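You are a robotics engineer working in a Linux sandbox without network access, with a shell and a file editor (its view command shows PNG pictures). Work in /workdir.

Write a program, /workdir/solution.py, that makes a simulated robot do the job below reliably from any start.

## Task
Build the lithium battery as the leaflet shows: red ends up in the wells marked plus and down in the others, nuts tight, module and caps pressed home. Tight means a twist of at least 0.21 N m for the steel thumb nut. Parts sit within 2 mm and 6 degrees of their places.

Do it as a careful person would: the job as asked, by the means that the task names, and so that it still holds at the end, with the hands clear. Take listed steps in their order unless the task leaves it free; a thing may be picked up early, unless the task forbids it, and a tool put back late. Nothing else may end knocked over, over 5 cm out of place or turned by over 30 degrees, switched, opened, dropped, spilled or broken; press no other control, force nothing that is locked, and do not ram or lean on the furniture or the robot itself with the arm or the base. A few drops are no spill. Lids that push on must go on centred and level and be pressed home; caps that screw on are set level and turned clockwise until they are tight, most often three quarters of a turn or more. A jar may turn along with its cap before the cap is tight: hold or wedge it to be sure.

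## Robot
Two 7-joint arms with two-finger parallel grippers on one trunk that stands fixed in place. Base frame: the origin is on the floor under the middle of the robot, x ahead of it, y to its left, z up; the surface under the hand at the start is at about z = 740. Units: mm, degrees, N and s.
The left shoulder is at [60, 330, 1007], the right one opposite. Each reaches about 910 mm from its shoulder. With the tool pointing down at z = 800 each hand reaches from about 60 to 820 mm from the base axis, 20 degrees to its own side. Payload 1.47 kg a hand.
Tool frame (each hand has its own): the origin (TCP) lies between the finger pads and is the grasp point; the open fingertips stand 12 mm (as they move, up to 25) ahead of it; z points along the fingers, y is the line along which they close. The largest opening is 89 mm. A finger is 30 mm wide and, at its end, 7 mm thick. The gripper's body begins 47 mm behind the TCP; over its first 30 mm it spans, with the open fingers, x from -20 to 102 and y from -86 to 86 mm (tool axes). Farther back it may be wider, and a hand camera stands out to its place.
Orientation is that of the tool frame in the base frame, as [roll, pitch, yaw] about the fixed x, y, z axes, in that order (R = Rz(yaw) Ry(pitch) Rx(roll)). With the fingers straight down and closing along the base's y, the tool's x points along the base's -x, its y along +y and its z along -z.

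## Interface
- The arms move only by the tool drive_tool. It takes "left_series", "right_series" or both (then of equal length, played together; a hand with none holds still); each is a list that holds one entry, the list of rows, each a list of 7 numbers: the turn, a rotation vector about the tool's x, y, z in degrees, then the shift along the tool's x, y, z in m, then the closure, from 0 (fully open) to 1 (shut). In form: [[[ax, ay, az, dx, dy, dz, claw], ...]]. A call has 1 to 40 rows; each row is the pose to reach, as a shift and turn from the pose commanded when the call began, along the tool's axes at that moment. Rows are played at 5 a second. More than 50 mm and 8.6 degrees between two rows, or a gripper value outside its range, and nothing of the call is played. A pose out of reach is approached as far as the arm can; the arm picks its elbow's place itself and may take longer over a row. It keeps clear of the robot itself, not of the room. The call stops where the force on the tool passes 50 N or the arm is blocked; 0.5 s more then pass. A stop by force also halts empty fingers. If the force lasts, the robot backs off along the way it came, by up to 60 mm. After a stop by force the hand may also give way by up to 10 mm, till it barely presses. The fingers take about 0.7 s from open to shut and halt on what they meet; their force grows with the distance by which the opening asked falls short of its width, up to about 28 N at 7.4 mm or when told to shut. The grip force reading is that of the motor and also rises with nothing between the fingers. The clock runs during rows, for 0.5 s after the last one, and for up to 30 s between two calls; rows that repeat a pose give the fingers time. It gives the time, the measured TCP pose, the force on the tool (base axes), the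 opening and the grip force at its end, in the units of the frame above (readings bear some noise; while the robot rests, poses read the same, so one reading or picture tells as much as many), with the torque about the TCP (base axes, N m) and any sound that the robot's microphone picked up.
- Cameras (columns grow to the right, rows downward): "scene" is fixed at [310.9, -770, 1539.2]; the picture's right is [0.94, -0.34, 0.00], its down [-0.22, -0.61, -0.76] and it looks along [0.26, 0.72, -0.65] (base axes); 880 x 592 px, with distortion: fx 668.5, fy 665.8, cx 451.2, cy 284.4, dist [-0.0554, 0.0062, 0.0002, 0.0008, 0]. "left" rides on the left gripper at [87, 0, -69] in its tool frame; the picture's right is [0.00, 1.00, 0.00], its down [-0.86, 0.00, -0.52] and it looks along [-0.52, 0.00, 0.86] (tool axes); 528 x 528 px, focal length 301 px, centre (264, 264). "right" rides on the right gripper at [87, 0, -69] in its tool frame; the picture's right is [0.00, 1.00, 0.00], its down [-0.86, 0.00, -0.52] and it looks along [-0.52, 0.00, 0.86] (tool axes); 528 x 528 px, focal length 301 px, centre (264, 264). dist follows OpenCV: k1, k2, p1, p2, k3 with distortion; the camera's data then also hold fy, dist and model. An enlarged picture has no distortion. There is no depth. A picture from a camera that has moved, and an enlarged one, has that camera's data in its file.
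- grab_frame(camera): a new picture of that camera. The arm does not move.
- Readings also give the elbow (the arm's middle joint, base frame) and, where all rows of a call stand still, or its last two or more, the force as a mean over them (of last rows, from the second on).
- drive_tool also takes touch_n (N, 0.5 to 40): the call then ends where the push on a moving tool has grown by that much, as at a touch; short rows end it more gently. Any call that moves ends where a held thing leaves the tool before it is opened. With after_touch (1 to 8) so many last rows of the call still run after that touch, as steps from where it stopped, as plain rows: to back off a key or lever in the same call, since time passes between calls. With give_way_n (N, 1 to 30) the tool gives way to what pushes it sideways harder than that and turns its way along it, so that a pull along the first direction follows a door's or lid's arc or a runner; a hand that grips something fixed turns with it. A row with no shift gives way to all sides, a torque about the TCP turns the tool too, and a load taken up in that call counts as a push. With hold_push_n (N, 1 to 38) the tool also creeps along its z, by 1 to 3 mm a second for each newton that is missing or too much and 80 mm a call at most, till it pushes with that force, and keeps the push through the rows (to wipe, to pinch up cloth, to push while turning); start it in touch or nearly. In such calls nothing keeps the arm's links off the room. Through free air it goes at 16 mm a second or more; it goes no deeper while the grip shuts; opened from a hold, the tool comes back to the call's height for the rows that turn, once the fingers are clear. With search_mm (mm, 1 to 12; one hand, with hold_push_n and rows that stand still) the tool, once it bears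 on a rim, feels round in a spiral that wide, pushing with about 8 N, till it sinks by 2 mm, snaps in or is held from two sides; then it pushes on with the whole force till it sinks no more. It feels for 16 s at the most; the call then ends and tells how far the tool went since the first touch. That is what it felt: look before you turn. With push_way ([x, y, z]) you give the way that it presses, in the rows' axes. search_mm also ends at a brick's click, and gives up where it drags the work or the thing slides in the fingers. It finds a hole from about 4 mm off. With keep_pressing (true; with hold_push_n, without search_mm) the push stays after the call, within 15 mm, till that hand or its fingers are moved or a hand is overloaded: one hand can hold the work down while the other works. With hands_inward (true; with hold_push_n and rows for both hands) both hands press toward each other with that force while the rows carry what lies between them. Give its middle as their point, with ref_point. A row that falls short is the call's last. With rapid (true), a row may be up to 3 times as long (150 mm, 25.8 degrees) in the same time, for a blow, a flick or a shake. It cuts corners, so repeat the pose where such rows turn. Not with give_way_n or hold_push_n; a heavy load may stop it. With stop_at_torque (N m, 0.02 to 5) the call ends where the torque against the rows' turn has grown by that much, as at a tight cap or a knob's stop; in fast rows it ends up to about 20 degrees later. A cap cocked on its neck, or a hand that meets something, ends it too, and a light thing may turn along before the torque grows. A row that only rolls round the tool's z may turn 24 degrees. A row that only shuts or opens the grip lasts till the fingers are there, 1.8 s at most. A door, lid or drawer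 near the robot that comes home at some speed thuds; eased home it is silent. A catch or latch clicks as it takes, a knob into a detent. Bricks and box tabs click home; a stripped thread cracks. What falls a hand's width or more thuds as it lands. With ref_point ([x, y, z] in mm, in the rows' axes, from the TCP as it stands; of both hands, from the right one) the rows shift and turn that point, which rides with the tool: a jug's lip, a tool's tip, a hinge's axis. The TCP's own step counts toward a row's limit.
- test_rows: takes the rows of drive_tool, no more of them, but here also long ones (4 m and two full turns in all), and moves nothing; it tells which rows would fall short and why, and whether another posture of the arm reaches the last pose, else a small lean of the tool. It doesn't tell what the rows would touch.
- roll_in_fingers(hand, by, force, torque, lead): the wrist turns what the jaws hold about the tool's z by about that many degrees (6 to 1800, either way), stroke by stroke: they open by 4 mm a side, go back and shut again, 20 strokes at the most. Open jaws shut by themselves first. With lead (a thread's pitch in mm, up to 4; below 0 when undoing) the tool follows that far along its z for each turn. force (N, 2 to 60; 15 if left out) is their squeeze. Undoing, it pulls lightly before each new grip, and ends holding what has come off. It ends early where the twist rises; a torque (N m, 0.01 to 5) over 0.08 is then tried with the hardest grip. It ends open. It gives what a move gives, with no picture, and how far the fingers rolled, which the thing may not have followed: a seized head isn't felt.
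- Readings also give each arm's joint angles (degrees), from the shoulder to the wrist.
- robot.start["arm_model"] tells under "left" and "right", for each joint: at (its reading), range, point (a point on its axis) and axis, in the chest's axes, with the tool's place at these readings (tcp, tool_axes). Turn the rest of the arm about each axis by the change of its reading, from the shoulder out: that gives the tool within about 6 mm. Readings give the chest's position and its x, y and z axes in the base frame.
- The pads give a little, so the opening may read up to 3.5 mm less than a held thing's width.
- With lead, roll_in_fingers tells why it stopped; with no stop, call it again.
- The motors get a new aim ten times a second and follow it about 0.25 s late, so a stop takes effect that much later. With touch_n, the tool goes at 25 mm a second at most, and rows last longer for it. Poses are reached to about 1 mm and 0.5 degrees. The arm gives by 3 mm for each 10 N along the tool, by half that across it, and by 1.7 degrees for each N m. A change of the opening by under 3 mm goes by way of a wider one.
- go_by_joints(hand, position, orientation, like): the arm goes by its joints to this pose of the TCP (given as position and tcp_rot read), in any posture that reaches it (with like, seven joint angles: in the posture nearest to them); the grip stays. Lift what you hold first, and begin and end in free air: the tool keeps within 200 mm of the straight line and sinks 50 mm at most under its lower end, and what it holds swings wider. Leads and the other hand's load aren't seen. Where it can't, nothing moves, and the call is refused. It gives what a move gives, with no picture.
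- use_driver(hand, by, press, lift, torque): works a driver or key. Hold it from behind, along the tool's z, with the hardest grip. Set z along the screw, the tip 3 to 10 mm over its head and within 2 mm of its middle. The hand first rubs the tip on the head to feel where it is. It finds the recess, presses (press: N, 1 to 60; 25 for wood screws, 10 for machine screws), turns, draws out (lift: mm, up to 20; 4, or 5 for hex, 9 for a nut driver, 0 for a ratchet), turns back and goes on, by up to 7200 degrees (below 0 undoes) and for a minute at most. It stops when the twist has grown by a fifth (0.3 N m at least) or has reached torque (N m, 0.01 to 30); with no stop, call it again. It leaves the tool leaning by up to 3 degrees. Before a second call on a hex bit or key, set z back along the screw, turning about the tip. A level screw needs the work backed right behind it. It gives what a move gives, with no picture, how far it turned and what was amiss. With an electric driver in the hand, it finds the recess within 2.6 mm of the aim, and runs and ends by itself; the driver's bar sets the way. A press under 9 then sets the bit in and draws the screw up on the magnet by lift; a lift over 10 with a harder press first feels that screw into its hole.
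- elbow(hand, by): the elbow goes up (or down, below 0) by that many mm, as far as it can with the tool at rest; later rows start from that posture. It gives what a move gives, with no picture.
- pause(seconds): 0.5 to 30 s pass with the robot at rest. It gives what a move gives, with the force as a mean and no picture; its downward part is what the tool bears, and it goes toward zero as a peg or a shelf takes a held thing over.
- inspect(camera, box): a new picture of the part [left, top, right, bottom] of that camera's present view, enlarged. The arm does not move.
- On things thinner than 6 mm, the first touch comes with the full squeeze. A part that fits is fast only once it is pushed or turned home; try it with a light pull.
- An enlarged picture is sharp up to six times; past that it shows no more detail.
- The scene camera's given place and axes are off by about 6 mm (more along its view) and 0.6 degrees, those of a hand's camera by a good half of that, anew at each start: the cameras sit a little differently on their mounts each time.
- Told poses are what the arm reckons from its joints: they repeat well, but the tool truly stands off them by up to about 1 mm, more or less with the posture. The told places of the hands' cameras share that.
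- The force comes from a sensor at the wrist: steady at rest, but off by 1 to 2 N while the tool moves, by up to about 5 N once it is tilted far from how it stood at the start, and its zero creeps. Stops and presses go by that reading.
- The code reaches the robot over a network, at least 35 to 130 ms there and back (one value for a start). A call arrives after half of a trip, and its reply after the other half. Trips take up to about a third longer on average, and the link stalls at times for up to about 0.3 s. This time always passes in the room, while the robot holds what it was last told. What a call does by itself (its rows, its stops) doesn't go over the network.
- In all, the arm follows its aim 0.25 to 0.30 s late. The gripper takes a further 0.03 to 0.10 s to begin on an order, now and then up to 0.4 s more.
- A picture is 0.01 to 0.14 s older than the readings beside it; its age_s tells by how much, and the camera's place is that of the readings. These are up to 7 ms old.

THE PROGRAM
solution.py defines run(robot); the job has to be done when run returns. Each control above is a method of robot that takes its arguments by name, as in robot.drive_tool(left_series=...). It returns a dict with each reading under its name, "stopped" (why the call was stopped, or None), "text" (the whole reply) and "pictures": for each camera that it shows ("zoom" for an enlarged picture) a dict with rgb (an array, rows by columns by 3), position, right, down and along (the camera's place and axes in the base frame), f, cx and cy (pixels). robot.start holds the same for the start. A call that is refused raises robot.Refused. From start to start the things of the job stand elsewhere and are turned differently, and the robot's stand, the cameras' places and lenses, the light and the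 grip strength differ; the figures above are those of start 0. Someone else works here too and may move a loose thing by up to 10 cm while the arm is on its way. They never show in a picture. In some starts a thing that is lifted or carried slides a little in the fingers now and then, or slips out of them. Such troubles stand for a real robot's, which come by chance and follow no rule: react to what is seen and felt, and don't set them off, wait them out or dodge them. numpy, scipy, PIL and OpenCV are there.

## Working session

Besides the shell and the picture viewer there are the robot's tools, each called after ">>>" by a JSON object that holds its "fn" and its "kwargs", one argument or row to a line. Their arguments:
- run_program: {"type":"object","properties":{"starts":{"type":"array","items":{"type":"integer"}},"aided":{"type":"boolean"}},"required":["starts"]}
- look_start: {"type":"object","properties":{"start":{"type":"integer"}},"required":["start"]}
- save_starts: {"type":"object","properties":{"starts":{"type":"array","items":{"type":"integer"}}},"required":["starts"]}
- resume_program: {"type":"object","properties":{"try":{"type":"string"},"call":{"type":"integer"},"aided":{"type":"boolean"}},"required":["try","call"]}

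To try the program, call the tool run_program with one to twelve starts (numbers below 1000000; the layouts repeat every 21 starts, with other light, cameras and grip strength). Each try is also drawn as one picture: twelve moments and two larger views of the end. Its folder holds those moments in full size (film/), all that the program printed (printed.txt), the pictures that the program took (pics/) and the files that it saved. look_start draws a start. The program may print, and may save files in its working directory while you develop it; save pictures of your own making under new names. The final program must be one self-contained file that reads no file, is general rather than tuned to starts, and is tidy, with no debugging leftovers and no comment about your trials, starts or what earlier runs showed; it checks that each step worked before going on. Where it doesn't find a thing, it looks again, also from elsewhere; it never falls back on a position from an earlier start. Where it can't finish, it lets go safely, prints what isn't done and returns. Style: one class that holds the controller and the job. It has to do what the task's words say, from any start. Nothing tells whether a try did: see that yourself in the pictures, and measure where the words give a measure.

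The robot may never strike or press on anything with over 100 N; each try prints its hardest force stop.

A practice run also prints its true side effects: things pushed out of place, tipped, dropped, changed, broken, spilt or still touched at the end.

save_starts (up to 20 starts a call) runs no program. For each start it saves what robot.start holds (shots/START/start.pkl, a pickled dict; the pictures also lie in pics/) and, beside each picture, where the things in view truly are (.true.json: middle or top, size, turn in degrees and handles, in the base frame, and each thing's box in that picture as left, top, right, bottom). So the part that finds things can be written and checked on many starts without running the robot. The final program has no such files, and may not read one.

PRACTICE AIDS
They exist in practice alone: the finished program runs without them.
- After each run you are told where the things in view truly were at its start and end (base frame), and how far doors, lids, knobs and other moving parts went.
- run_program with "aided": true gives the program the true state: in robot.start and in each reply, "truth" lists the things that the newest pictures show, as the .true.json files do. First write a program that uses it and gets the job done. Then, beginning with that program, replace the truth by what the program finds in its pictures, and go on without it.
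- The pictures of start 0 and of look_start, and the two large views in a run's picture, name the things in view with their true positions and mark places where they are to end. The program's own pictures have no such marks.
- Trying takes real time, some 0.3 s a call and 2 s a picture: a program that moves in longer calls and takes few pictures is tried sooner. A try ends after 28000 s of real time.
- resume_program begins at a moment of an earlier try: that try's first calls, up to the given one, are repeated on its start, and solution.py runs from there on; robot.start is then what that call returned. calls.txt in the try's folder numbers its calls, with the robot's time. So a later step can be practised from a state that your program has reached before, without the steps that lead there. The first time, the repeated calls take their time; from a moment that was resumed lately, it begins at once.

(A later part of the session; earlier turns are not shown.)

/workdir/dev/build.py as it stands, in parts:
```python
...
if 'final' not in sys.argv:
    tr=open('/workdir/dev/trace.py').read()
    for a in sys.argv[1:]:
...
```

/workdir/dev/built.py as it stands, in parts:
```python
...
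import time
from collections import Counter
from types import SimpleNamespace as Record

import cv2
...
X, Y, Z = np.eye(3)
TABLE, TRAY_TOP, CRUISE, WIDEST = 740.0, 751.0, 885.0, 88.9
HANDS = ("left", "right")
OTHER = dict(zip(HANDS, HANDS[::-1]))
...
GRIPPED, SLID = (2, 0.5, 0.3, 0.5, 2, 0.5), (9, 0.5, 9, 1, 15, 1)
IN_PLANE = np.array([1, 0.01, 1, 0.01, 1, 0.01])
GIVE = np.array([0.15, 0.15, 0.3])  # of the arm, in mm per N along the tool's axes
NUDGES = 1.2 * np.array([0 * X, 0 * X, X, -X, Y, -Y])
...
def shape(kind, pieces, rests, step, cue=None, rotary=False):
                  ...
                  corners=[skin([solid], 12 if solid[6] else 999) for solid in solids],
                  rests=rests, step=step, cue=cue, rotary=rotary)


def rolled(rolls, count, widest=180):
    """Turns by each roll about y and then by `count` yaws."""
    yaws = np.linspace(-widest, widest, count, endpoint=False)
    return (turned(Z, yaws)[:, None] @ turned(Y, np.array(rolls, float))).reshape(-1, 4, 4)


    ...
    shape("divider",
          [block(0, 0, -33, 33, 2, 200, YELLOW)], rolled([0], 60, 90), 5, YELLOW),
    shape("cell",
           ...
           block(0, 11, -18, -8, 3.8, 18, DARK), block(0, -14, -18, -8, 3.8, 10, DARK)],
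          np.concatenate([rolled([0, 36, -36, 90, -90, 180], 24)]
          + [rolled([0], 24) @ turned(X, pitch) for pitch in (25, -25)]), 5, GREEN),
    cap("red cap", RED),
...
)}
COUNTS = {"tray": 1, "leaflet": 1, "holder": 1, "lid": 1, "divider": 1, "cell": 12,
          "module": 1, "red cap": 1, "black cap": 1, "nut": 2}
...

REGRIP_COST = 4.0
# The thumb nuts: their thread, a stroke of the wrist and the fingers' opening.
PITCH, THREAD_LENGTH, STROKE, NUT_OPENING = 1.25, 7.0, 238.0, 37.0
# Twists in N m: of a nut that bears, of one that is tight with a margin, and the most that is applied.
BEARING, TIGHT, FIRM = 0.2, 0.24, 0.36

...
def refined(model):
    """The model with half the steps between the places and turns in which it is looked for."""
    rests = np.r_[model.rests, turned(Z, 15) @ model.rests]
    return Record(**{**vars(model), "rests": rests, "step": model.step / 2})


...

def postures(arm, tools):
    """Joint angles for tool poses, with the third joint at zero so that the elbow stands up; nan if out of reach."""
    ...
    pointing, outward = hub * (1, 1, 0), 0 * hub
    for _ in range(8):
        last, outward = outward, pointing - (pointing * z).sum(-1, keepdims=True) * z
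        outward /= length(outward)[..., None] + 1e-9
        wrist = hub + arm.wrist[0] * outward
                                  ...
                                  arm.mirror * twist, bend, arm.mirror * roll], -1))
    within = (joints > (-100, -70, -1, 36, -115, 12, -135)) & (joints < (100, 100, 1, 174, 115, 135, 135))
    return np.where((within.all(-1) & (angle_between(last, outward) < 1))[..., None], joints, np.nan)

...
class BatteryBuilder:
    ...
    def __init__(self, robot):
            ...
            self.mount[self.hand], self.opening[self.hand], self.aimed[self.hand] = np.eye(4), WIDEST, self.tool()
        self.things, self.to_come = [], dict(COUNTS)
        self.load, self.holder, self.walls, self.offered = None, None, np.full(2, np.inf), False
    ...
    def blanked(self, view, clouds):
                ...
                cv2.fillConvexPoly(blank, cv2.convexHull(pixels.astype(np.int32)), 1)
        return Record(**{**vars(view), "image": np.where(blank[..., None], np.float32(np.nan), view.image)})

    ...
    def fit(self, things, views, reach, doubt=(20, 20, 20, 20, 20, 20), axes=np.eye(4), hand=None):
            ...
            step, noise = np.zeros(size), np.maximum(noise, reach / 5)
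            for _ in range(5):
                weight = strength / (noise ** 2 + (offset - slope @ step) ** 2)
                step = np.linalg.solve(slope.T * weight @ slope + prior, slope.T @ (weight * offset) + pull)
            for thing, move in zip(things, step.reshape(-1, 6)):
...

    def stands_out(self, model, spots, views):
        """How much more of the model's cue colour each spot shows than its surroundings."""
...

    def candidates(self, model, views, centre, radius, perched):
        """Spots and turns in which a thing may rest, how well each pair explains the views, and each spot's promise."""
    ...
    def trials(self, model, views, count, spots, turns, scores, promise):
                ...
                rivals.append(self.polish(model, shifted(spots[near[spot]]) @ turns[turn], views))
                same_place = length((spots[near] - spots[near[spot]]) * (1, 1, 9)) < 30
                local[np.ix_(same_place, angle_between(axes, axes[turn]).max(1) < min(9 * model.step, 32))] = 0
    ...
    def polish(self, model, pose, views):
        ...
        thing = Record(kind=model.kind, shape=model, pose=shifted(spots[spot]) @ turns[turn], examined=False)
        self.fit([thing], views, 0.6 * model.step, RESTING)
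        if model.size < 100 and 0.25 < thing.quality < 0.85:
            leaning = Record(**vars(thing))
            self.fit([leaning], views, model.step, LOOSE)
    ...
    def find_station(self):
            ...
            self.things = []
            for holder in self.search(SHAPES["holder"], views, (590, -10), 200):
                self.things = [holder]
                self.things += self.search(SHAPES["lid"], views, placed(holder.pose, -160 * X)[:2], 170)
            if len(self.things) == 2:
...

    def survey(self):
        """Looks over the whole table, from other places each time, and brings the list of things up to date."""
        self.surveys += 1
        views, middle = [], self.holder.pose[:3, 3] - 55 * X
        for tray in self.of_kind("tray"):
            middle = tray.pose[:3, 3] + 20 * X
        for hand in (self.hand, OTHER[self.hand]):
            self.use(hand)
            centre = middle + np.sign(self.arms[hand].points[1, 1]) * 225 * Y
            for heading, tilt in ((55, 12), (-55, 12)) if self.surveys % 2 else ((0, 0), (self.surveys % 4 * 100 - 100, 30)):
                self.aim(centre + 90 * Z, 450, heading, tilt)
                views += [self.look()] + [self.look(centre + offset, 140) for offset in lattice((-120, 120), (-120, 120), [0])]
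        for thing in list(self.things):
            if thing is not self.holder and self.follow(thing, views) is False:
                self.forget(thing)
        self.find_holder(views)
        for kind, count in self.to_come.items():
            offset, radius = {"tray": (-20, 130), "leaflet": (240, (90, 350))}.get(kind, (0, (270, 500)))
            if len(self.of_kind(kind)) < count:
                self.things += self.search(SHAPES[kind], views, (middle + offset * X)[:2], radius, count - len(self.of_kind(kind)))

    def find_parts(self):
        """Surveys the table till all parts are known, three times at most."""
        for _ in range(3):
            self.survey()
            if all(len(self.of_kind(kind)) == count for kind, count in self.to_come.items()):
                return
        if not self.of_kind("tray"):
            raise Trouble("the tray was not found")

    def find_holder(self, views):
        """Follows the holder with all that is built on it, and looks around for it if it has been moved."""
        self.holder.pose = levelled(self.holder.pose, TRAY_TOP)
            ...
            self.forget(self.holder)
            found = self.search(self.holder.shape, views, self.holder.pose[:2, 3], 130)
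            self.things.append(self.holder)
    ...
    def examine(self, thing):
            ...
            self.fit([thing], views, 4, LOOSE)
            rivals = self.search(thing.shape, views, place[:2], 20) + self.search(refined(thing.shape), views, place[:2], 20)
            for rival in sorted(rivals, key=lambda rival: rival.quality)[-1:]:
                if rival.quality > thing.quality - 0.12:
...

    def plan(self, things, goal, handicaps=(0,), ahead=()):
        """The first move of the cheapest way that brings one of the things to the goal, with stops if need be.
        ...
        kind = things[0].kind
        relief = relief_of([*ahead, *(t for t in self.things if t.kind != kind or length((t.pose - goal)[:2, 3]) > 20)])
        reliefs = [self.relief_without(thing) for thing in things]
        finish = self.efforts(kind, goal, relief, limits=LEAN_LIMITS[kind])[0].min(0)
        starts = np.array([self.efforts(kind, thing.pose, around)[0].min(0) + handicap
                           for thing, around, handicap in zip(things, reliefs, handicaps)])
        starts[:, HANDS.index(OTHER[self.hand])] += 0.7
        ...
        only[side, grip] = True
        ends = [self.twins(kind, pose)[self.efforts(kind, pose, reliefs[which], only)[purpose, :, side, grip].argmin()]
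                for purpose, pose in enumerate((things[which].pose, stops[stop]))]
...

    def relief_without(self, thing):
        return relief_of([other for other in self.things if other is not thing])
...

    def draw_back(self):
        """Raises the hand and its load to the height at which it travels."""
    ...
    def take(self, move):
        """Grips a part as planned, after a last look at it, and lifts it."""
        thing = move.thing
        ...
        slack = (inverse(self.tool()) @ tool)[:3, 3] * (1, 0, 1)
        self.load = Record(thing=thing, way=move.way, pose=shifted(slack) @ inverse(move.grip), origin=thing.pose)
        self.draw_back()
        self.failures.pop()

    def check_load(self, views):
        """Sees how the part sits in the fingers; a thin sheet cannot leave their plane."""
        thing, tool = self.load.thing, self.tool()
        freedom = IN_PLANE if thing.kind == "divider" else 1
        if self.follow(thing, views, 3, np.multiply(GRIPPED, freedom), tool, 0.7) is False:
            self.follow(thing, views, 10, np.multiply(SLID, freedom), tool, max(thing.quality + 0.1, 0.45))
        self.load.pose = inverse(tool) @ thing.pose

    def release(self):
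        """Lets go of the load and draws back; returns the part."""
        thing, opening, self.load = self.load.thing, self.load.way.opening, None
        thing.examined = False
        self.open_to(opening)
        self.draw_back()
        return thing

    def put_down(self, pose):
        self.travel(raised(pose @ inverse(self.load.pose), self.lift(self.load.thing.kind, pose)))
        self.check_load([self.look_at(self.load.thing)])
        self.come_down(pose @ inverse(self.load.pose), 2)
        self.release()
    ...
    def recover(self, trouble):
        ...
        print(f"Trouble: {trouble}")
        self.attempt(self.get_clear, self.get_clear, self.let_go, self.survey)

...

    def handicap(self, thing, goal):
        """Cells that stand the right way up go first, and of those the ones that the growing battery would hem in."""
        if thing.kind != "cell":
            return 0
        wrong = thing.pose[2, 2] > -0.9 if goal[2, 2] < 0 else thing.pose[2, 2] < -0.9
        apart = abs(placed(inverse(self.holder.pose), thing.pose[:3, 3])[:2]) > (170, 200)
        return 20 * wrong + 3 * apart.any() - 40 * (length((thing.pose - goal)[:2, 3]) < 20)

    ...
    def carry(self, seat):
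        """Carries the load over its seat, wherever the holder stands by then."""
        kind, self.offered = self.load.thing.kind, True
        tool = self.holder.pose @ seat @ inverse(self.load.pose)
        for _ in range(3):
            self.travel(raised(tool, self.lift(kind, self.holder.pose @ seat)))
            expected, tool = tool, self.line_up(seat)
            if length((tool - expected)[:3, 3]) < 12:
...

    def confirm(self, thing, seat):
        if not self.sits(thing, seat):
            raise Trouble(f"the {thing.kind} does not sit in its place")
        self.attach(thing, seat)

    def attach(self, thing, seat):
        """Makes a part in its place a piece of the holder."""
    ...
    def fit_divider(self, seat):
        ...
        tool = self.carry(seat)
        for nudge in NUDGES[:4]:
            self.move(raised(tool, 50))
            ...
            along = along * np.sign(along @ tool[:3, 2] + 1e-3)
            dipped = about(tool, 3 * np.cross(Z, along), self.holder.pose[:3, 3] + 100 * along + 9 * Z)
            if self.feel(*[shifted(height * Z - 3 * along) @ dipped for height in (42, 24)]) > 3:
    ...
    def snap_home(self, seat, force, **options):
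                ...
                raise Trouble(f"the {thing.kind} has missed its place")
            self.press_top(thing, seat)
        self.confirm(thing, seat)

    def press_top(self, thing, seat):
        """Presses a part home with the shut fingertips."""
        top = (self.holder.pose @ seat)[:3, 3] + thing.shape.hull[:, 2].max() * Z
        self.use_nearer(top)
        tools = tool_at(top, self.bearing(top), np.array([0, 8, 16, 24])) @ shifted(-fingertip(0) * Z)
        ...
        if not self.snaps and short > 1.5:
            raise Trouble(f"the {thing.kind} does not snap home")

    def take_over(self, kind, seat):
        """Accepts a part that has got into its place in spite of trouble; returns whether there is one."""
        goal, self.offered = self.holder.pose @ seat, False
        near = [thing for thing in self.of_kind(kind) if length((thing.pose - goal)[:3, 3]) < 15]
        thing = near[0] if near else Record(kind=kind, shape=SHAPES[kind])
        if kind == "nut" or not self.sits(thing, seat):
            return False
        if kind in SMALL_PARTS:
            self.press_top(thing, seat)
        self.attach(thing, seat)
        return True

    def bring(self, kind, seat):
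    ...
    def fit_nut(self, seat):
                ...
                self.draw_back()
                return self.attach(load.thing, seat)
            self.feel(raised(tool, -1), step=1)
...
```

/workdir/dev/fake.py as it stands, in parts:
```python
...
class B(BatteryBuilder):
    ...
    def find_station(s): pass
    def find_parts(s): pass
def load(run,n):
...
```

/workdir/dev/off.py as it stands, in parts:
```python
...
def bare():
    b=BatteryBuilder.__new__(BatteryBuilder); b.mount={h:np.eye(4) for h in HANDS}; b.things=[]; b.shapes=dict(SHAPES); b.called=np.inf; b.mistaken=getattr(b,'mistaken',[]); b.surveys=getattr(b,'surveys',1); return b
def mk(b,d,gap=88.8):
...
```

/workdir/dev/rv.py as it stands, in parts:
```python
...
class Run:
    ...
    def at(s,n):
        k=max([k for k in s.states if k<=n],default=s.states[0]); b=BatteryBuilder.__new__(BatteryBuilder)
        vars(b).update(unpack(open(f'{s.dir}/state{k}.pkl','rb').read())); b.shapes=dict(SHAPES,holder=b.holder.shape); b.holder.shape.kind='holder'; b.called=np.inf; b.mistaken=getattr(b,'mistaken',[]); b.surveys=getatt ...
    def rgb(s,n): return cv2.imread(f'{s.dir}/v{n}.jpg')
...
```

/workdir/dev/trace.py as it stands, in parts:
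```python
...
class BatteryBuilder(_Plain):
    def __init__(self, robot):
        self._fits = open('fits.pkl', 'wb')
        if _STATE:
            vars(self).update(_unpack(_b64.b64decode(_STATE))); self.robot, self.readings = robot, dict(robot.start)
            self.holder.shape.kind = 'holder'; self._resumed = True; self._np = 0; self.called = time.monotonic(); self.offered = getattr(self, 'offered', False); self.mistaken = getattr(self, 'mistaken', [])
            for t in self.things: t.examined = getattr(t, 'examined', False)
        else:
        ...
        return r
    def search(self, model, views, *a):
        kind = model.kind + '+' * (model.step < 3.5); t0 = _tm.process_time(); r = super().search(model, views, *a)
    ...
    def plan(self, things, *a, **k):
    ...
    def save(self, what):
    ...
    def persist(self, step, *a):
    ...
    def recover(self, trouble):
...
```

```bash
cd /workdir; stat -c '%y %n' dev/src_025 runs/025_start*/trace.txt runs/025_start133/solution.py runs/024*/trace.txt runs/023_start6/trace.txt | cut -c12-19,36-; for s in 129 134 137 140; do grep -A14 "RECOVER the cell slipped" runs/025_start$s/trace.txt | grep -E "RECOVER|search|follow cell False" | cut -c1-200; grep -B12 "RECOVER the cell slipped" runs/025_start$s/trace.txt | grep PLAN | cut -c1-100; done
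```

```text
18:55:47 dev/src_025
20:16:55 runs/025_start126/trace.txt
20:07:53 runs/025_start129/trace.txt
19:50:00 runs/025_start131/trace.txt
20:03:01 runs/025_start133/trace.txt
20:09:08 runs/025_start134/trace.txt
19:45:39 runs/025_start137/trace.txt
19:03:25 runs/025_start139/trace.txt
20:01:29 runs/025_start140/trace.txt
20:02:48 runs/025_start141/trace.txt
20:05:02 runs/025_start143/trace.txt
20:03:11 runs/025_start144/trace.txt
19:55:50 runs/025_start146/trace.txt
18:57:24 runs/025_start133/solution.py
18:24:18 runs/024_start6/trace.txt
18:10:39 runs/023_start6/trace.txt
!! RECOVER the cell slipped out of the fingers
    search cell v[226, 227, 228] 16.4s: [413.  144.5 767.2] [ 68.8  69.6 -68.8] q0.88 n599
    follow cell False q0.16 n157 d[0. 0. 0.] r[0. 0. 0.] at [ 517.3 -139.3  795. ] v[254, 255]
!! RECOVER the cell slipped out of the fingers
    search cell v[439, 440, 441] 20.2s: [408.2 146.6 767.2] [ 79.4  62.1 -79.4] q0.80 n430
    search cell v[470, 473] 0.5s: [409.4 146.3 767.2] [ 79.2  62.3 -79.2] q0.75 n158
PLAN cell left final=True cost0.4 [381. 160. 786.]->[ 519. -138.  795.] lean 0/0 w32 grip[-0.  -0.  
PLAN cell left final=False cost15.7 [414. 145. 767.]->[ 265. -489.  775.] lean 22/68 w32 grip[ 1.4 -
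!! RECOVER the cell slipped out of the fingers
    search cell v[303, 304, 305] 18.4s: [379.8 287.1 785.8] [   0. -180.   -0.] q0.82 n220
PLAN cell left final=True cost3.9 [381. 288. 786.]->[452. -18. 795.] lean 0/0 w32 grip[-10.   -0.   
!! RECOVER the cell slipped out of the fingers
    search cell v[146, 147, 148] 13.1s: [614.5 379.1 756.1] [-22.2  88.   22.2] q0.86 n378
    search cell v[177, 180] 0.1s: [614.8 379.1 756.1] [-22.5  87.9  22.6] q0.87 n169
!! RECOVER the cell slipped out of the fingers
    search cell v[371, 372, 373] 25.3s: 
PLAN cell left final=True cost3.1 [570. 356. 775.]->[617. -19. 795.] lean 0/0 w32 grip[ 0.  -0.  25.
PLAN cell right final=True cost4.6 [317. 258. 775.]->[552. -58. 795.] lean 0/0 w32 grip[10.  -0.  33
!! RECOVER the cell slipped out of the fingers
    search cell v[265, 266, 267] 16.9s: [439.2 356.8 756.2] [-126.8    1.   126.8] q0.89 n417
    follow cell False q0.10 n150 d[0. 0. 0.] r[0. 0. 0.] at [453.   22.4 795.1] v[294, 295]
!! RECOVER the cell slipped out of the fingers
    follow cell False q0.01 n319 d[0. 0. 0.] r[0. 0. 0.] at [439.5 357.2 756.2] v[350, 351, 352]
    search cell v[350, 351, 352] 21.5s: [431.7 463.8 757.7] [ 123.8    5.  -127. ] q0.97 n145; [464.9 419.5 756.1] [ 125.8    3.2 -125.8] q0.97 n136
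PLAN cell left final=True cost3.9 [484. 356. 775.]->[452.  23. 795.] lean 0/0 w32 grip[-10.   -0.   
PLAN cell left final=True cost3.9 [380. 288. 786.]->[453. -17. 795.] lean 0/0 w32 grip[-10.   -0.   
```

```bash
cd /workdir; cat dev/ed.py
cd dev; cat > e30.py <<'EOF'
from ed import *
# ---- shapes: fallen variants
rep('''def rolled(rolls, count, widest=180):
    """Turns by each roll about y and then by `count` yaws."""
    yaws = np.linspace(-widest, widest, count, endpoint=False)
    return (turned(Z, yaws)[:, None] @ turned(Y, np.array(rolls, float))).reshape(-1, 4, 4)
''','''def rolled(rolls, count, widest=180, pitches=(0,)):
    """Turns by each roll about y, then by each pitch about x, and then by `count` yaws."""
    yaw, pitch, roll = lattice(np.linspace(-widest, widest, count, endpoint=False), pitches, rolls).T
    return turned(Z, yaw) @ turned(X, pitch) @ turned(Y, roll)
''')
rep('''rests=rests, step=step, cue=cue, rotary=rotary)''','''rests=rests, step=step, cue=cue, rotary=rotary, fallen=False)


def varied(record, **changes):
    return Record(**{**vars(record), **changes})''')
rep('''          np.concatenate([rolled([0, 36, -36, 90, -90, 180], 24)]
          + [rolled([0], 24) @ turned(X, pitch) for pitch in (25, -25)]), 5, GREEN),''',
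'''          np.r_[rolled([0, 36, -36, 90, -90, 180], 24), rolled([0], 24, pitches=(25, -25))], 5, GREEN),''')
rep('''rolled([0], 60, 90), 5, YELLOW),''','''rolled([0, 90], 60, 90), 5, YELLOW),''')
rep('''COUNTS = {''','''# The same models as they are looked for on top of other things, or leaning on them.
FALLEN = {kind: varied(SHAPES[kind], rests=rests, step=step, fallen=True) for kind, rests, step in (
    ("cell", np.r_[ENDWISE, rolled(range(18, 180, 18), 20)], 6),
    ("divider", rolled(range(0, 180, 30), 16, 90, range(-22, 23, 11)), 12),
    ("lid", rolled(range(-60, 61, 20), 40, 180, range(-20, 21, 10)), 12),
    ("module", rolled(range(0, 360, 30), 16, 180, range(-60, 61, 30)), 6),
    *((kind, SHAPES[kind].rests, 4) for kind in ("nut", *TERMINALS)),
)}
COUNTS = {''')
rep('''    rests = np.r_[model.rests, turned(Z, 15) @ model.rests]
    return Record(**{**vars(model), "rests": rests, "step": model.step / 2})''',
'''    return varied(model, rests=np.r_[model.rests, turned(Z, 15) @ model.rests], step=model.step / 2)''')
rep('''        return Record(**{**vars(view), "image": np.where(blank[..., None], np.float32(np.nan), view.image)})''',
'''        return varied(view, image=np.where(blank[..., None], np.float32(np.nan), view.image))''')
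rep('''def postures(arm, tools):''','''def postures(arm, tools, slack=0):''')
rep('''    within = (joints > (-100, -70, -1, 36, -115, 12, -135)) & (joints < (100, 100, 1, 174, 115, 135, 135))''',
'''    within = (joints + slack > (-100, -70, -1, 36, -115, 12, -135)) & (joints - slack < (100, 100, 1, 174, 115, 135, 135))''')
rep('''self.things, self.to_come = [], dict(COUNTS)''','''self.things, self.seated, self.to_come = [], [], dict(COUNTS)''')

# ---- search
method('stands_out','''    def stands_out(self, model, spots, view):
        """How much more of the model's cue colour each spot shows than its surroundings."""
        self.stay_in_touch()
        around, back = turned(Z, np.arange(0, 360, 45))[:, :3, 0], inverse(self.camera(view))
        probes = np.r_[[0 * Z], around[::2] * model.step, around * 1.25 * model.size]
        points, strength = placed(back, spots), np.zeros(len(spots))
        inside = np.flatnonzero(np.isfinite(self.colours(view, points)[:, 0]))
        for batch in np.array_split(inside, len(inside) // 20000 + 1):
            values = self.colours(view, points[batch, None] + spun(back, probes))
            steps = self.contrast(values[:, :5, None] - values[:, None, 5:], model.cue)
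            strength[batch] = np.nan_to_num(np.sort(steps, -1)[..., 2]).max(-1)
        return strength
''')
method('spots','''    def spots(self, model, centre, radius):
        """The places near a point where a thing may rest on the floor or, if it has fallen, have its middle."""
        spots = lattice(*[c + np.arange(-r, r + 1, model.step) for c, r in zip(centre, np.resize(radius, 2))], [0.0])
        floor = self.floor(spots) if model.kind not in ("tray", "leaflet") else np.full(len(spots), TABLE)
        relief = relief_of([thing for thing in self.things if not (model.fallen and thing.kind == "leaflet")])
        if not model.fallen:
            return (spots + np.outer(floor, Z))[(under(relief, spots, 6) < floor + 12.5) | (model.cue is None)]
        supports = np.array([under(relief, spots, int(share * model.size)) for share in (0, 0.3, 0.6, 1)])
        heights, levels = -spun(model.rests, model.hull)[..., 2].min(1), np.arange(TABLE, CRUISE + 20, model.step)
        above = levels - supports[..., None]
        held = ((above > heights.min() - model.step / 2) & (above < heights.max() + model.step / 2)).any(0)
        spot, level = np.nonzero(held & (supports[-1] > floor + 2)[:, None])
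        return spots[spot] + np.outer(levels[level], Z)
''')
method('candidates','''    def candidates(self, model, views, centre, radius):
        """Spots and turns in which a thing may rest, how well each pair explains the views, and each spot's promise."""
        spots = self.spots(model, centre, radius)
        turns, cues = model.rests.copy(), np.ones(len(spots))
        turns[:, 2, 3] = 0 if model.fallen else -spun(turns, model.hull)[..., 2].min(1)
        known = [(thing.kind, placed(thing.pose, corners)) for thing in self.things for corners in thing.shape.corners
                 if not (model.fallen and thing.kind in BASES)]
        known = [points for name, points in known if name != "tray" or points[:, 2].max() > TRAY_TOP + 8]
        views = [self.blanked(view, known) for view in views]
        if model.cue is not None and len(spots):
            alike = [placed(self.holder.pose @ seat, model.hull) for kind, seat in self.seated if kind == model.kind]
            cues = [self.stands_out(model, spots + turns[:, 2, 3].mean() * Z, self.blanked(view, alike)) for view in views]
            cues = np.sort(cues, 0)[-2:].sum(0)
            best = np.argsort(-cues)[:min(200000 // len(turns), (cues > 0.3).sum())]
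            spots, cues = spots[best], cues[best]
        scores = self.evidence(model, turns, spots, views, 0.7 * model.step)
        return spots, turns, scores, scores.max(1) * np.sqrt(np.clip(cues, 1, 6))
''')
rep('''* (1, 1, 9)) < 30''','''* (1, 1, 3)) < 30''')
method('search','''    def search(self, models, views, centre, radius, count=1):
        """Up to `count` further things like one of the models that the views show within `radius` of a point."""
        found, trials = [], []
        for model in models:
            trials += self.trials(model, views, count, *self.candidates(model, views, centre, radius))
        for trial in trials:
            trial.merit *= 0.4 ** sum(length(trial.pose[:3, 3] - place) < 15 for place in self.mistaken)
        for trial in sorted(trials, key=lambda trial: -trial.merit):
            if len(found) < count and not any(self.overlap(trial, thing) for thing in found):
                found.append(trial)
        return found

    def models(self, kind):
        """The ways to look for a thing: once the work has begun, a part may also have fallen anyhow."""
        return [SHAPES[kind], FALLEN[kind]] if self.surveys > 1 and kind in FALLEN else [SHAPES[kind]]
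''')
rep('''        self.fit([thing], views, 0.6 * model.step, RESTING)
        if model.size < 100 and 0.25 < thing.quality < 0.85:
            leaning = Record(**vars(thing))''','''        self.fit([thing], views, *((model.step, LOOSE) if model.fallen else (0.6 * model.step, RESTING)))
        if model.kind in FALLEN and 0.25 < thing.quality < 0.85:
            leaning = varied(thing)''')
rep('''self.search(SHAPES["holder"], views''','''self.search([SHAPES["holder"]], views''')
rep('''self.search(SHAPES["lid"], views''','''self.search([SHAPES["lid"]], views''')
rep('''self.search(self.holder.shape, views''','''self.search([self.holder.shape], views''')
method('survey','''    def survey(self):
        """Looks over the table, from other places each time, and returns the things that it newly finds."""
        aside, wishes = SURVEYS[self.surveys % len(SURVEYS)]
        self.surveys += 1
        views, middle = [], self.holder.pose[:3, 3] - 55 * X
        for tray in self.of_kind("tray"):
            middle = tray.pose[:3, 3] + 20 * X
        for hand in (self.hand, OTHER[self.hand]):
            self.use(hand)
            self.open_to(WIDEST)
            centre = middle + np.sign(self.arms[hand].points[1, 1]) * aside * Y
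            for heading, tilt in wishes:
                self.aim(centre + 90 * Z, 450, heading, tilt)
                views += [self.look()] + [self.look(centre + offset, 140) for offset in lattice((-120, 120), (-120, 120), [0])]
        for thing in list(self.things):
            if thing is not self.holder and self.follow(thing, views) is False:
                self.forget(thing)
        self.find_holder(views)
        known = len(self.things)
        for kind, count in self.to_come.items():
            offset, radius = {"tray": (-20, 130), "leaflet": (240, (90, 350))}.get(kind, (0, (270, aside + 275)))
            if len(self.of_kind(kind)) < count:
                self.things += self.search(self.models(kind), views, (middle + offset * X)[:2], radius,
                                           count - len(self.of_kind(kind)))
        return self.things[known:]
''')
method('find_parts','''    def find_parts(self):
        """Surveys the table till all parts are known, three times at most.  What turns up late is examined."""
        for _ in range(3):
            for thing in self.survey():
                if self.surveys > 1 and thing.kind in FALLEN:
                    self.attempt(partial(self.examine, thing))
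            if all(len(self.of_kind(kind)) == count for kind, count in self.to_come.items()):
                return
        if not self.of_kind("tray"):
            raise Trouble("the tray was not found")
''')
rep('''from collections import Counter
''','''from collections import Counter
from functools import partial
''')
rep('''REGRIP_COST = 4.0
''','''REGRIP_COST = 4.0
# The surveys of the table in turn: how far to each side of its middle the cameras aim, and their headings and tilts.
SURVEYS = ((225, ((55, 12), (-55, 12))), (225, ((0, 0), (-100, 20))), (350, ((55, 12), (-55, 12))),
           (110, ((0, 0), (0, 55))), (280, ((100, 20), (0, 45))))
''')
rep('''            rivals = self.search(thing.shape, views, place[:2], 20) + self.search(refined(thing.shape), views, place[:2], 20)
''','''            models = self.models(thing.kind) + [refined(SHAPES[thing.kind])]
            rivals = [rival for model in models for rival in self.search([model], views, place[:2], 20)]
''')
rep('''self.attempt(self.get_clear, self.get_clear, self.let_go, self.survey)''','''self.attempt(self.get_clear, self.get_clear, self.let_go, self.find_parts)''')

# ---- plan memory
rep('''        relief = relief_of([*ahead, *(t for t in self.things if t.kind != kind or length((t.pose - goal)[:2, 3]) > 20)])
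        reliefs = [self.relief_without(thing) for thing in things]
''','''        relief = relief_of([*ahead, *(thing for thing in self.things if thing.kind != kind or not self.on_holder(thing))])
''')
rep('''        starts = np.array([self.efforts(kind, thing.pose, around)[0].min(0) + handicap
                           for thing, around, handicap in zip(things, reliefs, handicaps)])''',
'''        starts = np.array([self.efforts(kind, thing.pose, self.relief_without(thing))[0].min(0) + handicap
                           for thing, handicap in zip(things, handicaps)])''')
rep('''        ends = [self.twins(kind, pose)[self.efforts(kind, pose, reliefs[which], only)[purpose, :, side, grip].argmin()]''',
'''        relief = self.relief_without(things[which])
        ends = [self.twins(kind, pose)[self.efforts(kind, pose, relief, only)[purpose, :, side, grip].argmin()]''')
rep('''    def relief_without(self, thing):''','''    def on_holder(self, thing, margin=10):
        offset = placed(inverse(self.holder.pose), thing.pose[:3, 3])
        return (abs(offset[:2]) < SHAPES["holder"].solids[0, 3:5] + margin).all()

    def relief_without(self, thing):''')
method('handicap','''    def handicap(self, thing, goal):
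        """A cell that lies on the holder goes first, then those the right way up, and of them the nearest."""
        if thing.kind != "cell":
            return 0
        wrong = thing.pose[2, 2] > -0.9 if goal[2, 2] < 0 else thing.pose[2, 2] < -0.9
        return 20 * wrong + 3 * (not self.on_holder(thing, (112, 45))) - 60 * self.on_holder(thing)
''')

# ---- motion
method('travel','''    def leeway(self, route, points, relief):
        """By how much a way through postures keeps the points of the hand, and the arm, off everything."""
        path = np.linspace(route[:-1], route[1:], 70).reshape(-1, 7)
        return min(clearance(relief, tool_of(self.arms[self.hand], path), points, 12).min(),
                   self.room(self.hand, path, relief).min() + 25,
                   np.interp(self.spacing(self.hand, path).min(), (-100, 0), (1, AMPLE)))

    def travel(self, tool):
        """Goes to a tool pose through free air, in an arch if the straight way is too low."""
        start, end = self.read("joint angles"), postures(self.arms[self.hand], tool, slack=5)
        if np.isnan(end[0]):
            raise Trouble(f"the {self.hand} hand cannot reach {tool[:3, 3].round()}")
        points, relief = self.outside(), self.relief_without(self.load and self.load.thing)
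        routes = [[start, end]] + [[start, (start + end) / 2 - arch * np.eye(7)[1], end] for arch in (6, 14, 26)]
        margins = [self.leeway(route, points, relief) for route in routes]
        if max(margins) < 0:
            raise Trouble(f"no free way leads to {tool[:3, 3].round()}")
        for joints in routes[np.argmax(margins)][1:-1]:
            self.go(joints)
        self.go(end, tool)
''')
rep('''TABLE, TRAY_TOP, CRUISE, WIDEST = 740.0, 751.0, 885.0, 88.9
''','''TABLE, TRAY_TOP, CRUISE = 740.0, 751.0, 885.0  # heights; the hands travel above the last one
WIDEST, AMPLE = 88.9, 13.0  # the fingers' greatest opening, and room enough to pass over a thing
''')
method('draw_back','''    def rise(self, height):
        start = self.backed_off(self.tool(), min(height, 30))
        self.move(start, raised(start, max(height - 30, 0)))

    def draw_back(self):
        """Raises the hand and its load to the height at which it travels."""
        self.rise(max(CRUISE - placed(self.tool(), self.outside())[:, 2].min(), 45))

    def carry_to(self, tool):
        """Carries the load to above a tool pose, no higher than need be, but high wherever the holder might stand."""
        ends, points = np.array([self.tool(), tool]), self.outside()
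        zone = Record(pose=self.holder.pose, shape=Record(corners=[self.holder.shape.hull * (2.4, 1.5, 1)]))
        relief = relief_of([zone, *(thing for thing in self.things if thing is not self.load.thing)])
        lifts = np.maximum(CRUISE - placed(ends, points)[..., 2].min(1), (0, 50))
        for step in np.repeat(12 * np.eye(2), 9, axis=0):
            route = postures(self.arms[self.hand], shifted(np.outer(lifts - step, Z)) @ ends, slack=5)
            if (lifts - step) @ step > 12 * 40 and np.isfinite(route).all() and self.leeway(route, points, relief) >= AMPLE:
                lifts = lifts - step
        if lifts[0] > 5:
            self.rise(lifts[0])
        self.travel(raised(tool, lifts[1]))
''')
rep('''        """Grips a part as planned, after a last look at it, and lifts it."""''','''        """Grips a part as planned, after a last look at it."""''')
rep('''origin=thing.pose)
        self.draw_back()
        self.failures.pop()
''','''origin=thing.pose)
''')
rep('''        thing.examined = False
        self.open_to(opening)''','''        thing.examined = False
        self.failures.pop()
        self.open_to(opening)''')
rep('''        self.travel(raised(pose @ inverse(self.load.pose), self.lift(self.load.thing.kind, pose)))
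''','''        self.carry_to(pose @ inverse(self.load.pose))
''')
rep('''        kind, self.offered = self.load.thing.kind, True
        tool = self.holder.pose @ seat @ inverse(self.load.pose)
        for _ in range(3):
            self.travel(raised(tool, self.lift(kind, self.holder.pose @ seat)))
''','''        tool, self.offered = self.holder.pose @ seat @ inverse(self.load.pose), True
        for _ in range(3):
            self.carry_to(tool)
''')
method('check_load','''    def check_load(self, views):
        """Sees how the part sits in the fingers: as it was gripped, slid down a little, or plainly otherwise.

        The divider shows only its edge and is taken to sit as it was gripped.
        """
        thing, tool = self.load.thing, self.tool()
        if thing.kind == "divider":
            return
        self.forget(thing)
        trials = [varied(thing, pose=self.backed_off(tool, -drop) @ self.load.pose) for drop in (0, 4, 8)]
        for trial in trials:
            self.fit([trial], views, 3, GRIPPED, tool)
        best = max(trials, key=lambda trial: trial.quality + 0.1 * (trial is trials[0]))
        if best.quality < 0.45:
            best.pose = thing.pose
            self.fit([best], views, 10, SLID, tool)
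        if best.seen >= 16 and best.quality > 0.7:
            thing.pose, self.load.pose = best.pose, inverse(tool) @ best.pose
        self.things.append(thing)
''')
rep('''IN_PLANE = np.array([1, 0.01, 1, 0.01, 1, 0.01])
''','')

# ---- seats
method('sits','''    def sits(self, kind, seat):
        """Whether a part is seen in its place, from where the hand is or from two more sides; the divider from aside."""
        for wish in (None, (0, 0), (0, 55))[kind == "divider":]:
            thing = Record(kind=kind, shape=SHAPES[kind], pose=self.holder.pose @ seat)
            if wish:
                self.aim(thing.pose[:3, 3], 280, *wish)
            views = [self.look(), self.look_at(thing)]
            self.find_holder(views)
            thing.pose = goal = self.holder.pose @ seat
            there = self.follow(thing, views, 4, (3, 3, 0.3, 2, 2, 2))
            if there and length((thing.pose - goal)[:3, 3]) < 2.5 and angle_between(thing.pose[:3, 2], goal[:3, 2]) < 5:
                return True
        return False
''')
method('confirm','''    def confirm(self, thing, seat):
        self.forget(thing)
        if not self.sits(thing.kind, seat):
            raise Trouble(f"the {thing.kind} does not sit in its place")
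        self.attach(thing.kind, seat)
''')
method('attach','''    def attach(self, kind, seat):
        """Makes a part in its place a piece of the holder."""
        self.seated.append((kind, seat))
        self.to_come[kind] -= 1
        self.offered = False
        self.holder.shape = joined(self.holder.shape, SHAPES[kind], seat)
''')
rep('''                return self.attach(load.thing, seat)''','''                self.forget(load.thing)
                return self.attach("nut", seat)''')
rep('''            self.press_top(thing, seat)
        self.confirm(thing, seat)''','''            self.press_top(thing.kind, seat)
        self.confirm(thing, seat)''')
rep('''    def press_top(self, thing, seat):''','''    def press_top(self, kind, seat):''')
rep('''thing.shape.hull[:, 2].max() * Z
        self.use_nearer(top)''','''SHAPES[kind].hull[:, 2].max() * Z
        self.use_nearer(top)''')
rep('''raise Trouble(f"the {thing.kind} does not snap home")''','''raise Trouble(f"the {kind} does not snap home")''')
method('take_over','''    def take_over(self, kind, seat):
        """Accepts a part that has got into its place in spite of trouble; returns whether there is one."""
        goal, known = self.holder.pose @ seat, self.things
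        self.things = [thing for thing in known if thing.kind != kind or length((thing.pose - goal)[:3, 3]) > 15]
        if kind == "nut" or not self.sits(kind, seat):
            self.things, self.offered = known, False
            return False
        if kind in SMALL_PARTS:
            self.press_top(kind, seat)
        self.attach(kind, seat)
        return True
''')
rep('''dipped = about(tool, 3 * np.cross(Z, along)''','''dipped = about(tool, 4 * np.cross(Z, along)''')
rep('''        for nudge in NUDGES[:4]:''','''        for nudge in NUDGES[1:4]:''')
rep('''        for _ in range(5):
            try:
                return step(*arguments)''','''        for _ in range(8):
            try:
                return step(*arguments)''')
EOF
python3 e30.py && cd .. && python3 dev/build.py && python3 -c "import solution"; cat dev/fake.py | head -70
```

```text
import glob
def rep(old,new,count=1):
    hits=[f for f in sorted(glob.glob('/workdir/src/*.py')) if old in open(f).read()]
    assert len(hits)==1 and (open(hits[0]).read().count(old)==count),(hits,old[:80])
    s=open(hits[0]).read(); open(hits[0],'w').write(s.replace(old,new))
def method(name,new):
    """replace a whole method (with decorator) by new text"""
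    import re
    for f in sorted(glob.glob('/workdir/src/*.py')):
        s=open(f).read()
        m=re.search(r'(    @staticmethod\n)?    def %s\(.*?(?=\n\n    def |\n\n    @|\n\n    # ---|\n\n\ndef |\n*\Z)'%name,s,re.S)
        if m: open(f,'w').write(s[:m.start()]+new.strip('\n')+s[m.end():] if new else s[:m.start()]+s[m.end():].lstrip('\n')); return
    raise KeyError(name)
built 1759 lines
"""kinematic smoke test: no vision, no physics"""
from rv import *
import built
class Fake:
    class Refused(Exception): pass
    def __init__(s,b): s.b=b; s.T={h:tool_of(b.arms[h],b.arms[h].rest) for h in HANDS}; s.gap={h:88.9 for h in HANDS}; s.n=0; s.m=0; s.q={}
    def reply(s,stopped=None,text=''):
        r=dict(stopped=stopped,text=text,time_s=s.n); s.n+=1
        for h in HANDS:
            r.update({h+'_position':s.T[h][:3,3],h+'_tcp_rot':Rotation.from_matrix(s.T[h][:3,:3]).as_euler('xyz',degrees=True),h+'_ft_force':[0,0,0],h+'_moment':[0,0,s.m],h+'_finger_gap':s.gap[h],h+'_joint angles':postures(s.b.arms[h],s.T[h])})
        return r
    def pause(s,seconds): return s.reply()
    def go_by_joints(s,hand,position,orientation,like):
        s.T[hand]=shifted(position); s.T[hand][:3,:3]=Rotation.from_euler('xyz',orientation,degrees=True).as_matrix(); return s.reply()
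    def drive_tool(s,**k):
        import json; json.dumps(k)
        h=s.b.hand; rows=np.array(k[h+'_series'][0]); assert 1<=len(rows)<=40,len(rows)
        d=np.diff(np.r_[np.zeros((1,7)),rows],axis=0); assert length(d[:,3:6]).max()<.05 and length(d[:,:3]).max()<(24 if not rows[:,:2].any() else 8.6),d
        s.T[h]=s.T[h]@frame(rows[-1,:3],rows[-1,3:6]*1000); s.gap[h]=max(88.9*(1-rows[-1,6]),getattr(s.b,'_w',0))
        s.m=s.m+.1 if rows[-1,2]==3 else 0
        return s.reply('stop' if k.get('touch_n')==3 or k.get("stop_at_torque")==.2 else None)
class B(BatteryBuilder):
    def look(s,*a): return None
    def follow(s,t,*a,**k): t.quality=1; t.seen=99; return True
    def examine(s,t): t.examined=True; return t
    def plan(s,*a,**k): m=super().plan(*a,**k); s._w=m.way.width; return m
    def gauge_nut(s,seat):
        c,g=super().gauge_nut(seat); s._g=4-getattr(s,'_g',0); return c,s._g
    def recover(s,t): raise RuntimeError(t)
    def find_station(s): pass
    def find_parts(s): pass
def load(run,n):
    r=Run(run); b=r.at(n); b.__class__=B; b.robot=Fake(b); b.readings=b.robot.reply(); b.bias={h:np.zeros(3) for h in HANDS}; b.aimed=dict(b.robot.T); from model import ARM_MODEL; b.arms={h:arm_of(ARM_MODEL[h],shifted(1007.1*Z)) for h in HANDS}; b.settled=True; b.offered=False; b.called=time.monotonic()
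    for t in b.things: t.examined=False
    b.snaps=0; return b
if __name__=='__main__':
    b=load('018',814); b.done=b.steps()[:24]; b.build(); print(b.done[24:],b.robot.n)
```

```bash
cd /workdir/dev; python3 - <<'EOF'
s=open('trace.py').read()
s=s.replace('''    def search(self, model, views, *a):
        kind = model.kind + '+' * (model.step < 3.5); t0 = _tm.process_time(); r = super().search(model, views, *a)''','''    def check_load(self, views):
        t = self.load.thing; before = t.pose; self._qs = []; super().check_load(views)
        _pk.dump(('follow', [v.n for v in views], t.kind, before, t.pose, dict(self.mount)), self._fits)
        _log(f"    LOAD {t.kind} q{np.array(self._qs)} d{(t.pose - before)[:3, 3].round(1)} r{turn_of(t.pose @ inverse(before)).round(1)} v{[v.n for v in views]}")
    def fit(self, things, *a, **k):
        super().fit(things, *a, **k); self._qs = getattr(self, '_qs', [])[-5:] + [things[0].quality]
    def search(self, model, views, *a):
        kind = model[0].kind + '+' * (model[0].step < 3.5) + '*' * model[-1].fallen; t0 = _tm.process_time(); r = super().search(model, views, *a)''')
s=s.replace('''f"{_rig(t.pose)} q{t.quality:.2f} n{t.seen}" for t in r)); return r''','''f"{t.pose[:3,3].round(1)} t{angle_between(t.pose[:3,2], Z):.0f} q{t.quality:.2f} n{t.seen}{'*' * t.shape.fallen}" for t in r)); return r''')
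s=s.replace('''        super().survey(); _log('survey', {k: len(self.of_kind(k)) - n for k, n in self.to_come.items() if len(self.of_kind(k)) != n})''','''        r = super().survey(); _log('survey', self.surveys, {k: len(self.of_kind(k)) - n for k, n in self.to_come.items() if len(self.of_kind(k)) != n}, 'MB', __import__('resource').getrusage(0).ru_maxrss // 1024); return r''')
s=s.replace('''        if not self._resumed: super().find_parts()''','''        if not self._resumed or self._recovering: super().find_parts()''')
s=s.replace('''self.save('recover'); return''','''self.save('recover'); self._recovering = True; return''')
s=s.replace('''        self._fits = open('fits.pkl', 'wb')
''','''        self._fits = open('fits.pkl', 'wb'); self._recovering = False
''')
s=s.replace('''            for t in self.things: t.examined = getattr(t, 'examined', False)''','''            self._recovering = False; self.holder.shape.fallen = False; self.seated = getattr(self, 'seated', SEATS[:19 - sum(self.to_come[k] for k in FALLEN)])
            for t in self.things: t.examined = getattr(t, 'examined', False); t.shape.fallen = getattr(t.shape, 'fallen', False)''')
s=s.replace('''_log(f"== {what} call {self._n} t{self.readings['time_s']:.0f} done {len(self.done)}")''','''_log(f"== {what} call {self._n} t{self.readings['time_s']:.0f} done {len(self.done)} MB{__import__('resource').getrusage(0).ru_maxrss // 1024}")''')
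open('trace.py','w').write(s)
s=open('rv.py').read()
s=s.replace("b.surveys=getattr(b,'surveys',1); return b","b.surveys=getattr(b,'surveys',1); b.holder.shape.fallen=False; b.seated=getattr(b,'seated',SEATS[:19-sum(b.to_come[k] for k in FALLEN)]); return b")
open('rv.py','w').write(s)
s=open('off.py').read()
s=s.replace("b.things=[];","b.things=[]; b.seated=[];")
open('off.py','w').write(s)
EOF
cat > y2.py <<'EOF'
"""redo the search of a survey: RUN:call[:kind] (call = recover's call number or first view-1)"""
from rv import *
import resource
def survey_views(r,n):
    ns=sorted(k for k in r.views if k>n)
    for i in range(len(ns)-19):
        g=ns[i:i+20]
        if all(g[5*j+4]-g[5*j]==4 for j in range(4)): return g
def redo(arg,verbose=True):
    name,n,*kind=arg.split(':'); n=int(n); r=Run(name); b=r.at(n); b.surveys=max(b.surveys,2); ns=survey_views(r,n)
    views=[r.view(b,k) for k in ns]
    for t in list(b.things):
        if t is not b.holder and b.follow(t,views) is False: b.forget(t)
    b.find_holder(views); middle=b.of_kind('tray')[0].pose[:3,3]+20*X; out=[]
    for k,c in b.to_come.items():
        if len(b.of_kind(k))<c:
            for model in b.models(k):
                t0=time.process_time(); cand=b.candidates(model,views,middle[:2],(270,560)); t1=time.process_time()
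                tr=b.trials(model,views,c-len(b.of_kind(k)),*cand)
                print(arg,ns[0],k,'fallen' if model.fallen else 'rest',len(cand[0]),f'{t1-t0:.0f}+{time.process_time()-t1:.0f}s',resource.getrusage(0).ru_maxrss//1024,'MB')
                for t in sorted(tr,key=lambda t:-t.merit)[:3]: print('    ',t.pose[:3,3].round(),f't{angle_between(t.pose[:3,2],Z):.0f} q{t.quality:.2f} n{t.seen} m{t.merit:.0f}')
                out+=tr
    return r,b,views,out
if __name__=='__main__':
    for a in sys.argv[1:]: redo(a)
EOF
python3 y2.py 025_131:167 025_131:613 025_131:643 > /tmp/a.txt 2>&1 & python3 y2.py 025_129:765 025_129:891 025_129:939 025_140:571 > /tmp/b.txt 2>&1; wait; cat /tmp/a.txt /tmp/b.txt
```

```text
025_131:167 171 cell rest 2470 2+5s 232 MB
025_131:167 171 cell fallen 1098 9+3s 666 MB
     [608.  92. 793.] t131 q0.72 n413 m110
025_131:613 616 cell rest 2564 3+5s 666 MB
025_131:613 616 cell fallen 1098 9+3s 666 MB
     [608.  91. 793.] t129 q0.78 n397 m147
025_131:643 646 cell rest 2508 3+6s 666 MB
025_131:643 646 cell fallen 1098 10+4s 666 MB
     [608.  91. 792.] t129 q0.73 n389 m108
025_129:765 769 nut rest 7692 7+6s 258 MB
     [324. 219. 760.] t84 q0.62 n361 m52
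     [ 194. -102.  753.] t65 q0.56 n353 m34
     [193.   0. 753.] t65 q0.54 n392 m33
025_129:765 769 nut fallen 7692 7+9s 290 MB
     [579. 227. 759.] t84 q0.53 n384 m31
     [483. -28. 862.] t89 q0.55 n315 m29
     [496. -41. 858.] t91 q0.56 n288 m28
025_129:891 896 nut rest 7692 6+6s 290 MB
     [194. -33. 753.] t65 q0.56 n366 m36
     [194. -11. 753.] t65 q0.55 n383 m35
     [194.   6. 753.] t65 q0.53 n371 m30
025_129:891 896 nut fallen 7692 7+10s 302 MB
     [497. -30. 854.] t85 q0.61 n384 m53
     [483. -47. 858.] t92 q0.57 n347 m37
     [318. 171. 765.] t50 q0.59 n256 m31
025_129:939 942 nut rest 7692 7+3s 302 MB
     [ 194. -249.  753.] t65 q0.81 n156 m68
     [194. -49. 753.] t65 q0.60 n423 m55
     [ 194. -181.  753.] t65 q0.61 n354 m49
025_129:939 942 nut fallen 7692 7+8s 328 MB
     [552. -97. 847.] t72 q0.64 n300 m50
     [499. -49. 855.] t67 q0.62 n234 m35
     [384. 156. 768.] t95 q0.52 n427 m32
025_140:571 575 divider rest 1666 8+1s 328 MB
     [ 422. -238.  783.] t3 q0.62 n298 m43
025_140:571 575 divider fallen 416 16+7s 388 MB
```

```bash
cd /workdir/dev; cat > y3.py <<'EOF'
from y2 import *
ims=[]
for a in sys.argv[1:]:
    name,n,p=a.split(':'); r=Run(name); b=r.at(int(n)); P=np.array(eval(p),float)
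    for k in survey_views(r,int(n)):
        v=r.view(b,k); q=placed(inverse(b.camera(v)),P); u=b.pixels(v,q)
        if q[2]>0 and (u>0).all() and (u<528).all():
            s=v.f/q[2]; im=show(b,v,[]); M=np.float32([[2/s,0,100-u[0]*2/s],[0,2/s,100-u[1]*2/s]]); c=cv2.warpAffine(im,M,(200,200)); cv2.putText(c,f'{k} {1/s:.1f}',(2,14),0,.5,(0,0,255),1); ims.append(c)
sheet(ims,8)
EOF
python3 y3.py 025_129:765:487,388,751 025_129:891:391,450,754 025_129:939:391,450,754 025_129:984:391,450,754 025_129:939:194,-249,753
```

```text
(no output)
```

View /workdir/view/a.png

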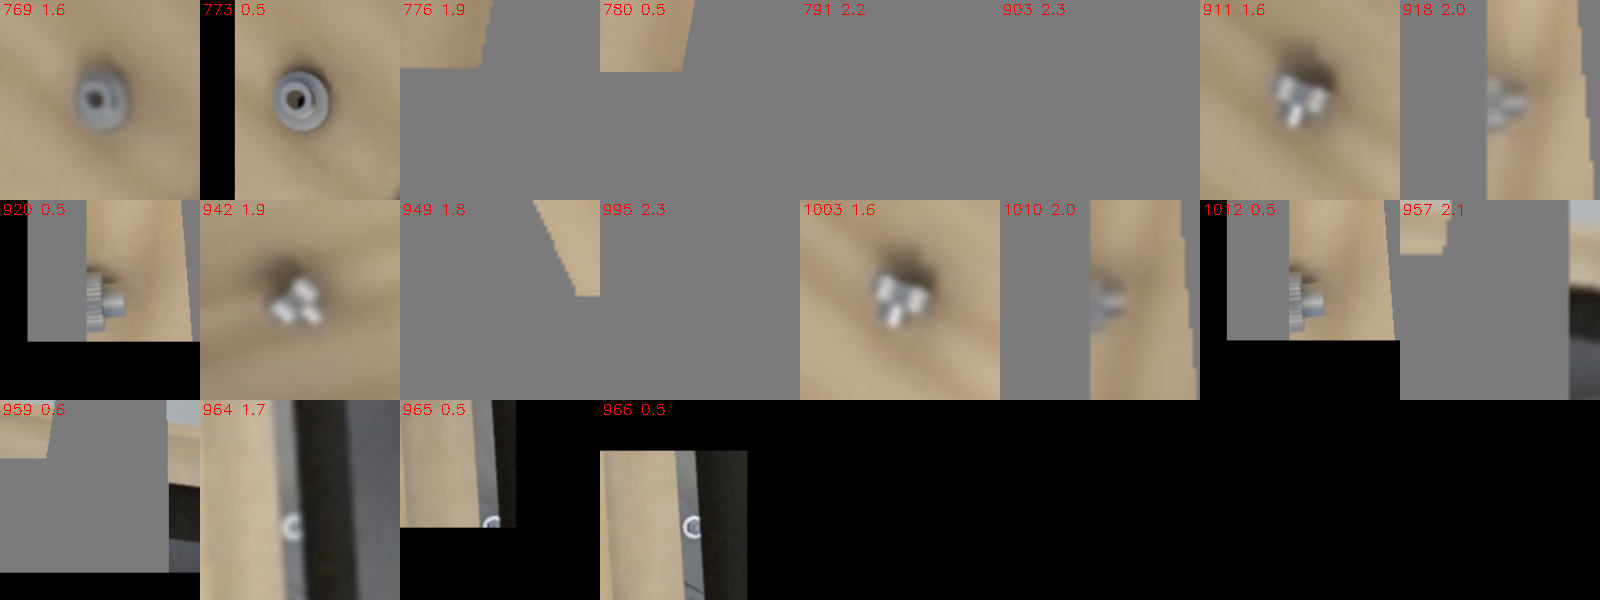

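```bash
cd /workdir/dev; cat > y4.py <<'EOF'
from y2 import *
ims=[]
for name in sys.argv[1:]:
    r=Run(name); b=r.at(0); ns=survey_views(r,30); H=b.holder.pose[:3,3]
    xs=np.arange(450,-400,-3.); ys=np.arange(800,-900,-3.); P=lattice(xs+H[0],ys+H[1],[740.])
    acc=[]
    for k in ns[::5]:
        v=r.view(b,k); acc.append(b.colours(v,placed(inverse(b.camera(v)),P)))
    import warnings; warnings.simplefilter('ignore')
    im=np.nan_to_num(np.exp(np.nanmedian(acc,0))-10).reshape(len(xs),len(ys),3).clip(0,255).astype('B')[:,:,::-1].copy()
    for x in (-300,300): cv2.line(im,(0,int((450-x)/3)),(600,int((450-x)/3)),(0,0,255),1)
    for y in (-600,600): cv2.line(im,(int((800-y)/3),0),(int((800-y)/3),300),(0,0,255),1)
    cv2.putText(im,f'{name} {H.round()}',(2,14),0,.5,(0,255,255),1); ims.append(im)
sheet(ims,3)
EOF
python3 y4.py 025_126 025_129 025_131 025_133 025_134 025_137 025_140 025_141 025_143 025_144 025_146 025_139
```

```text
(no output)
```

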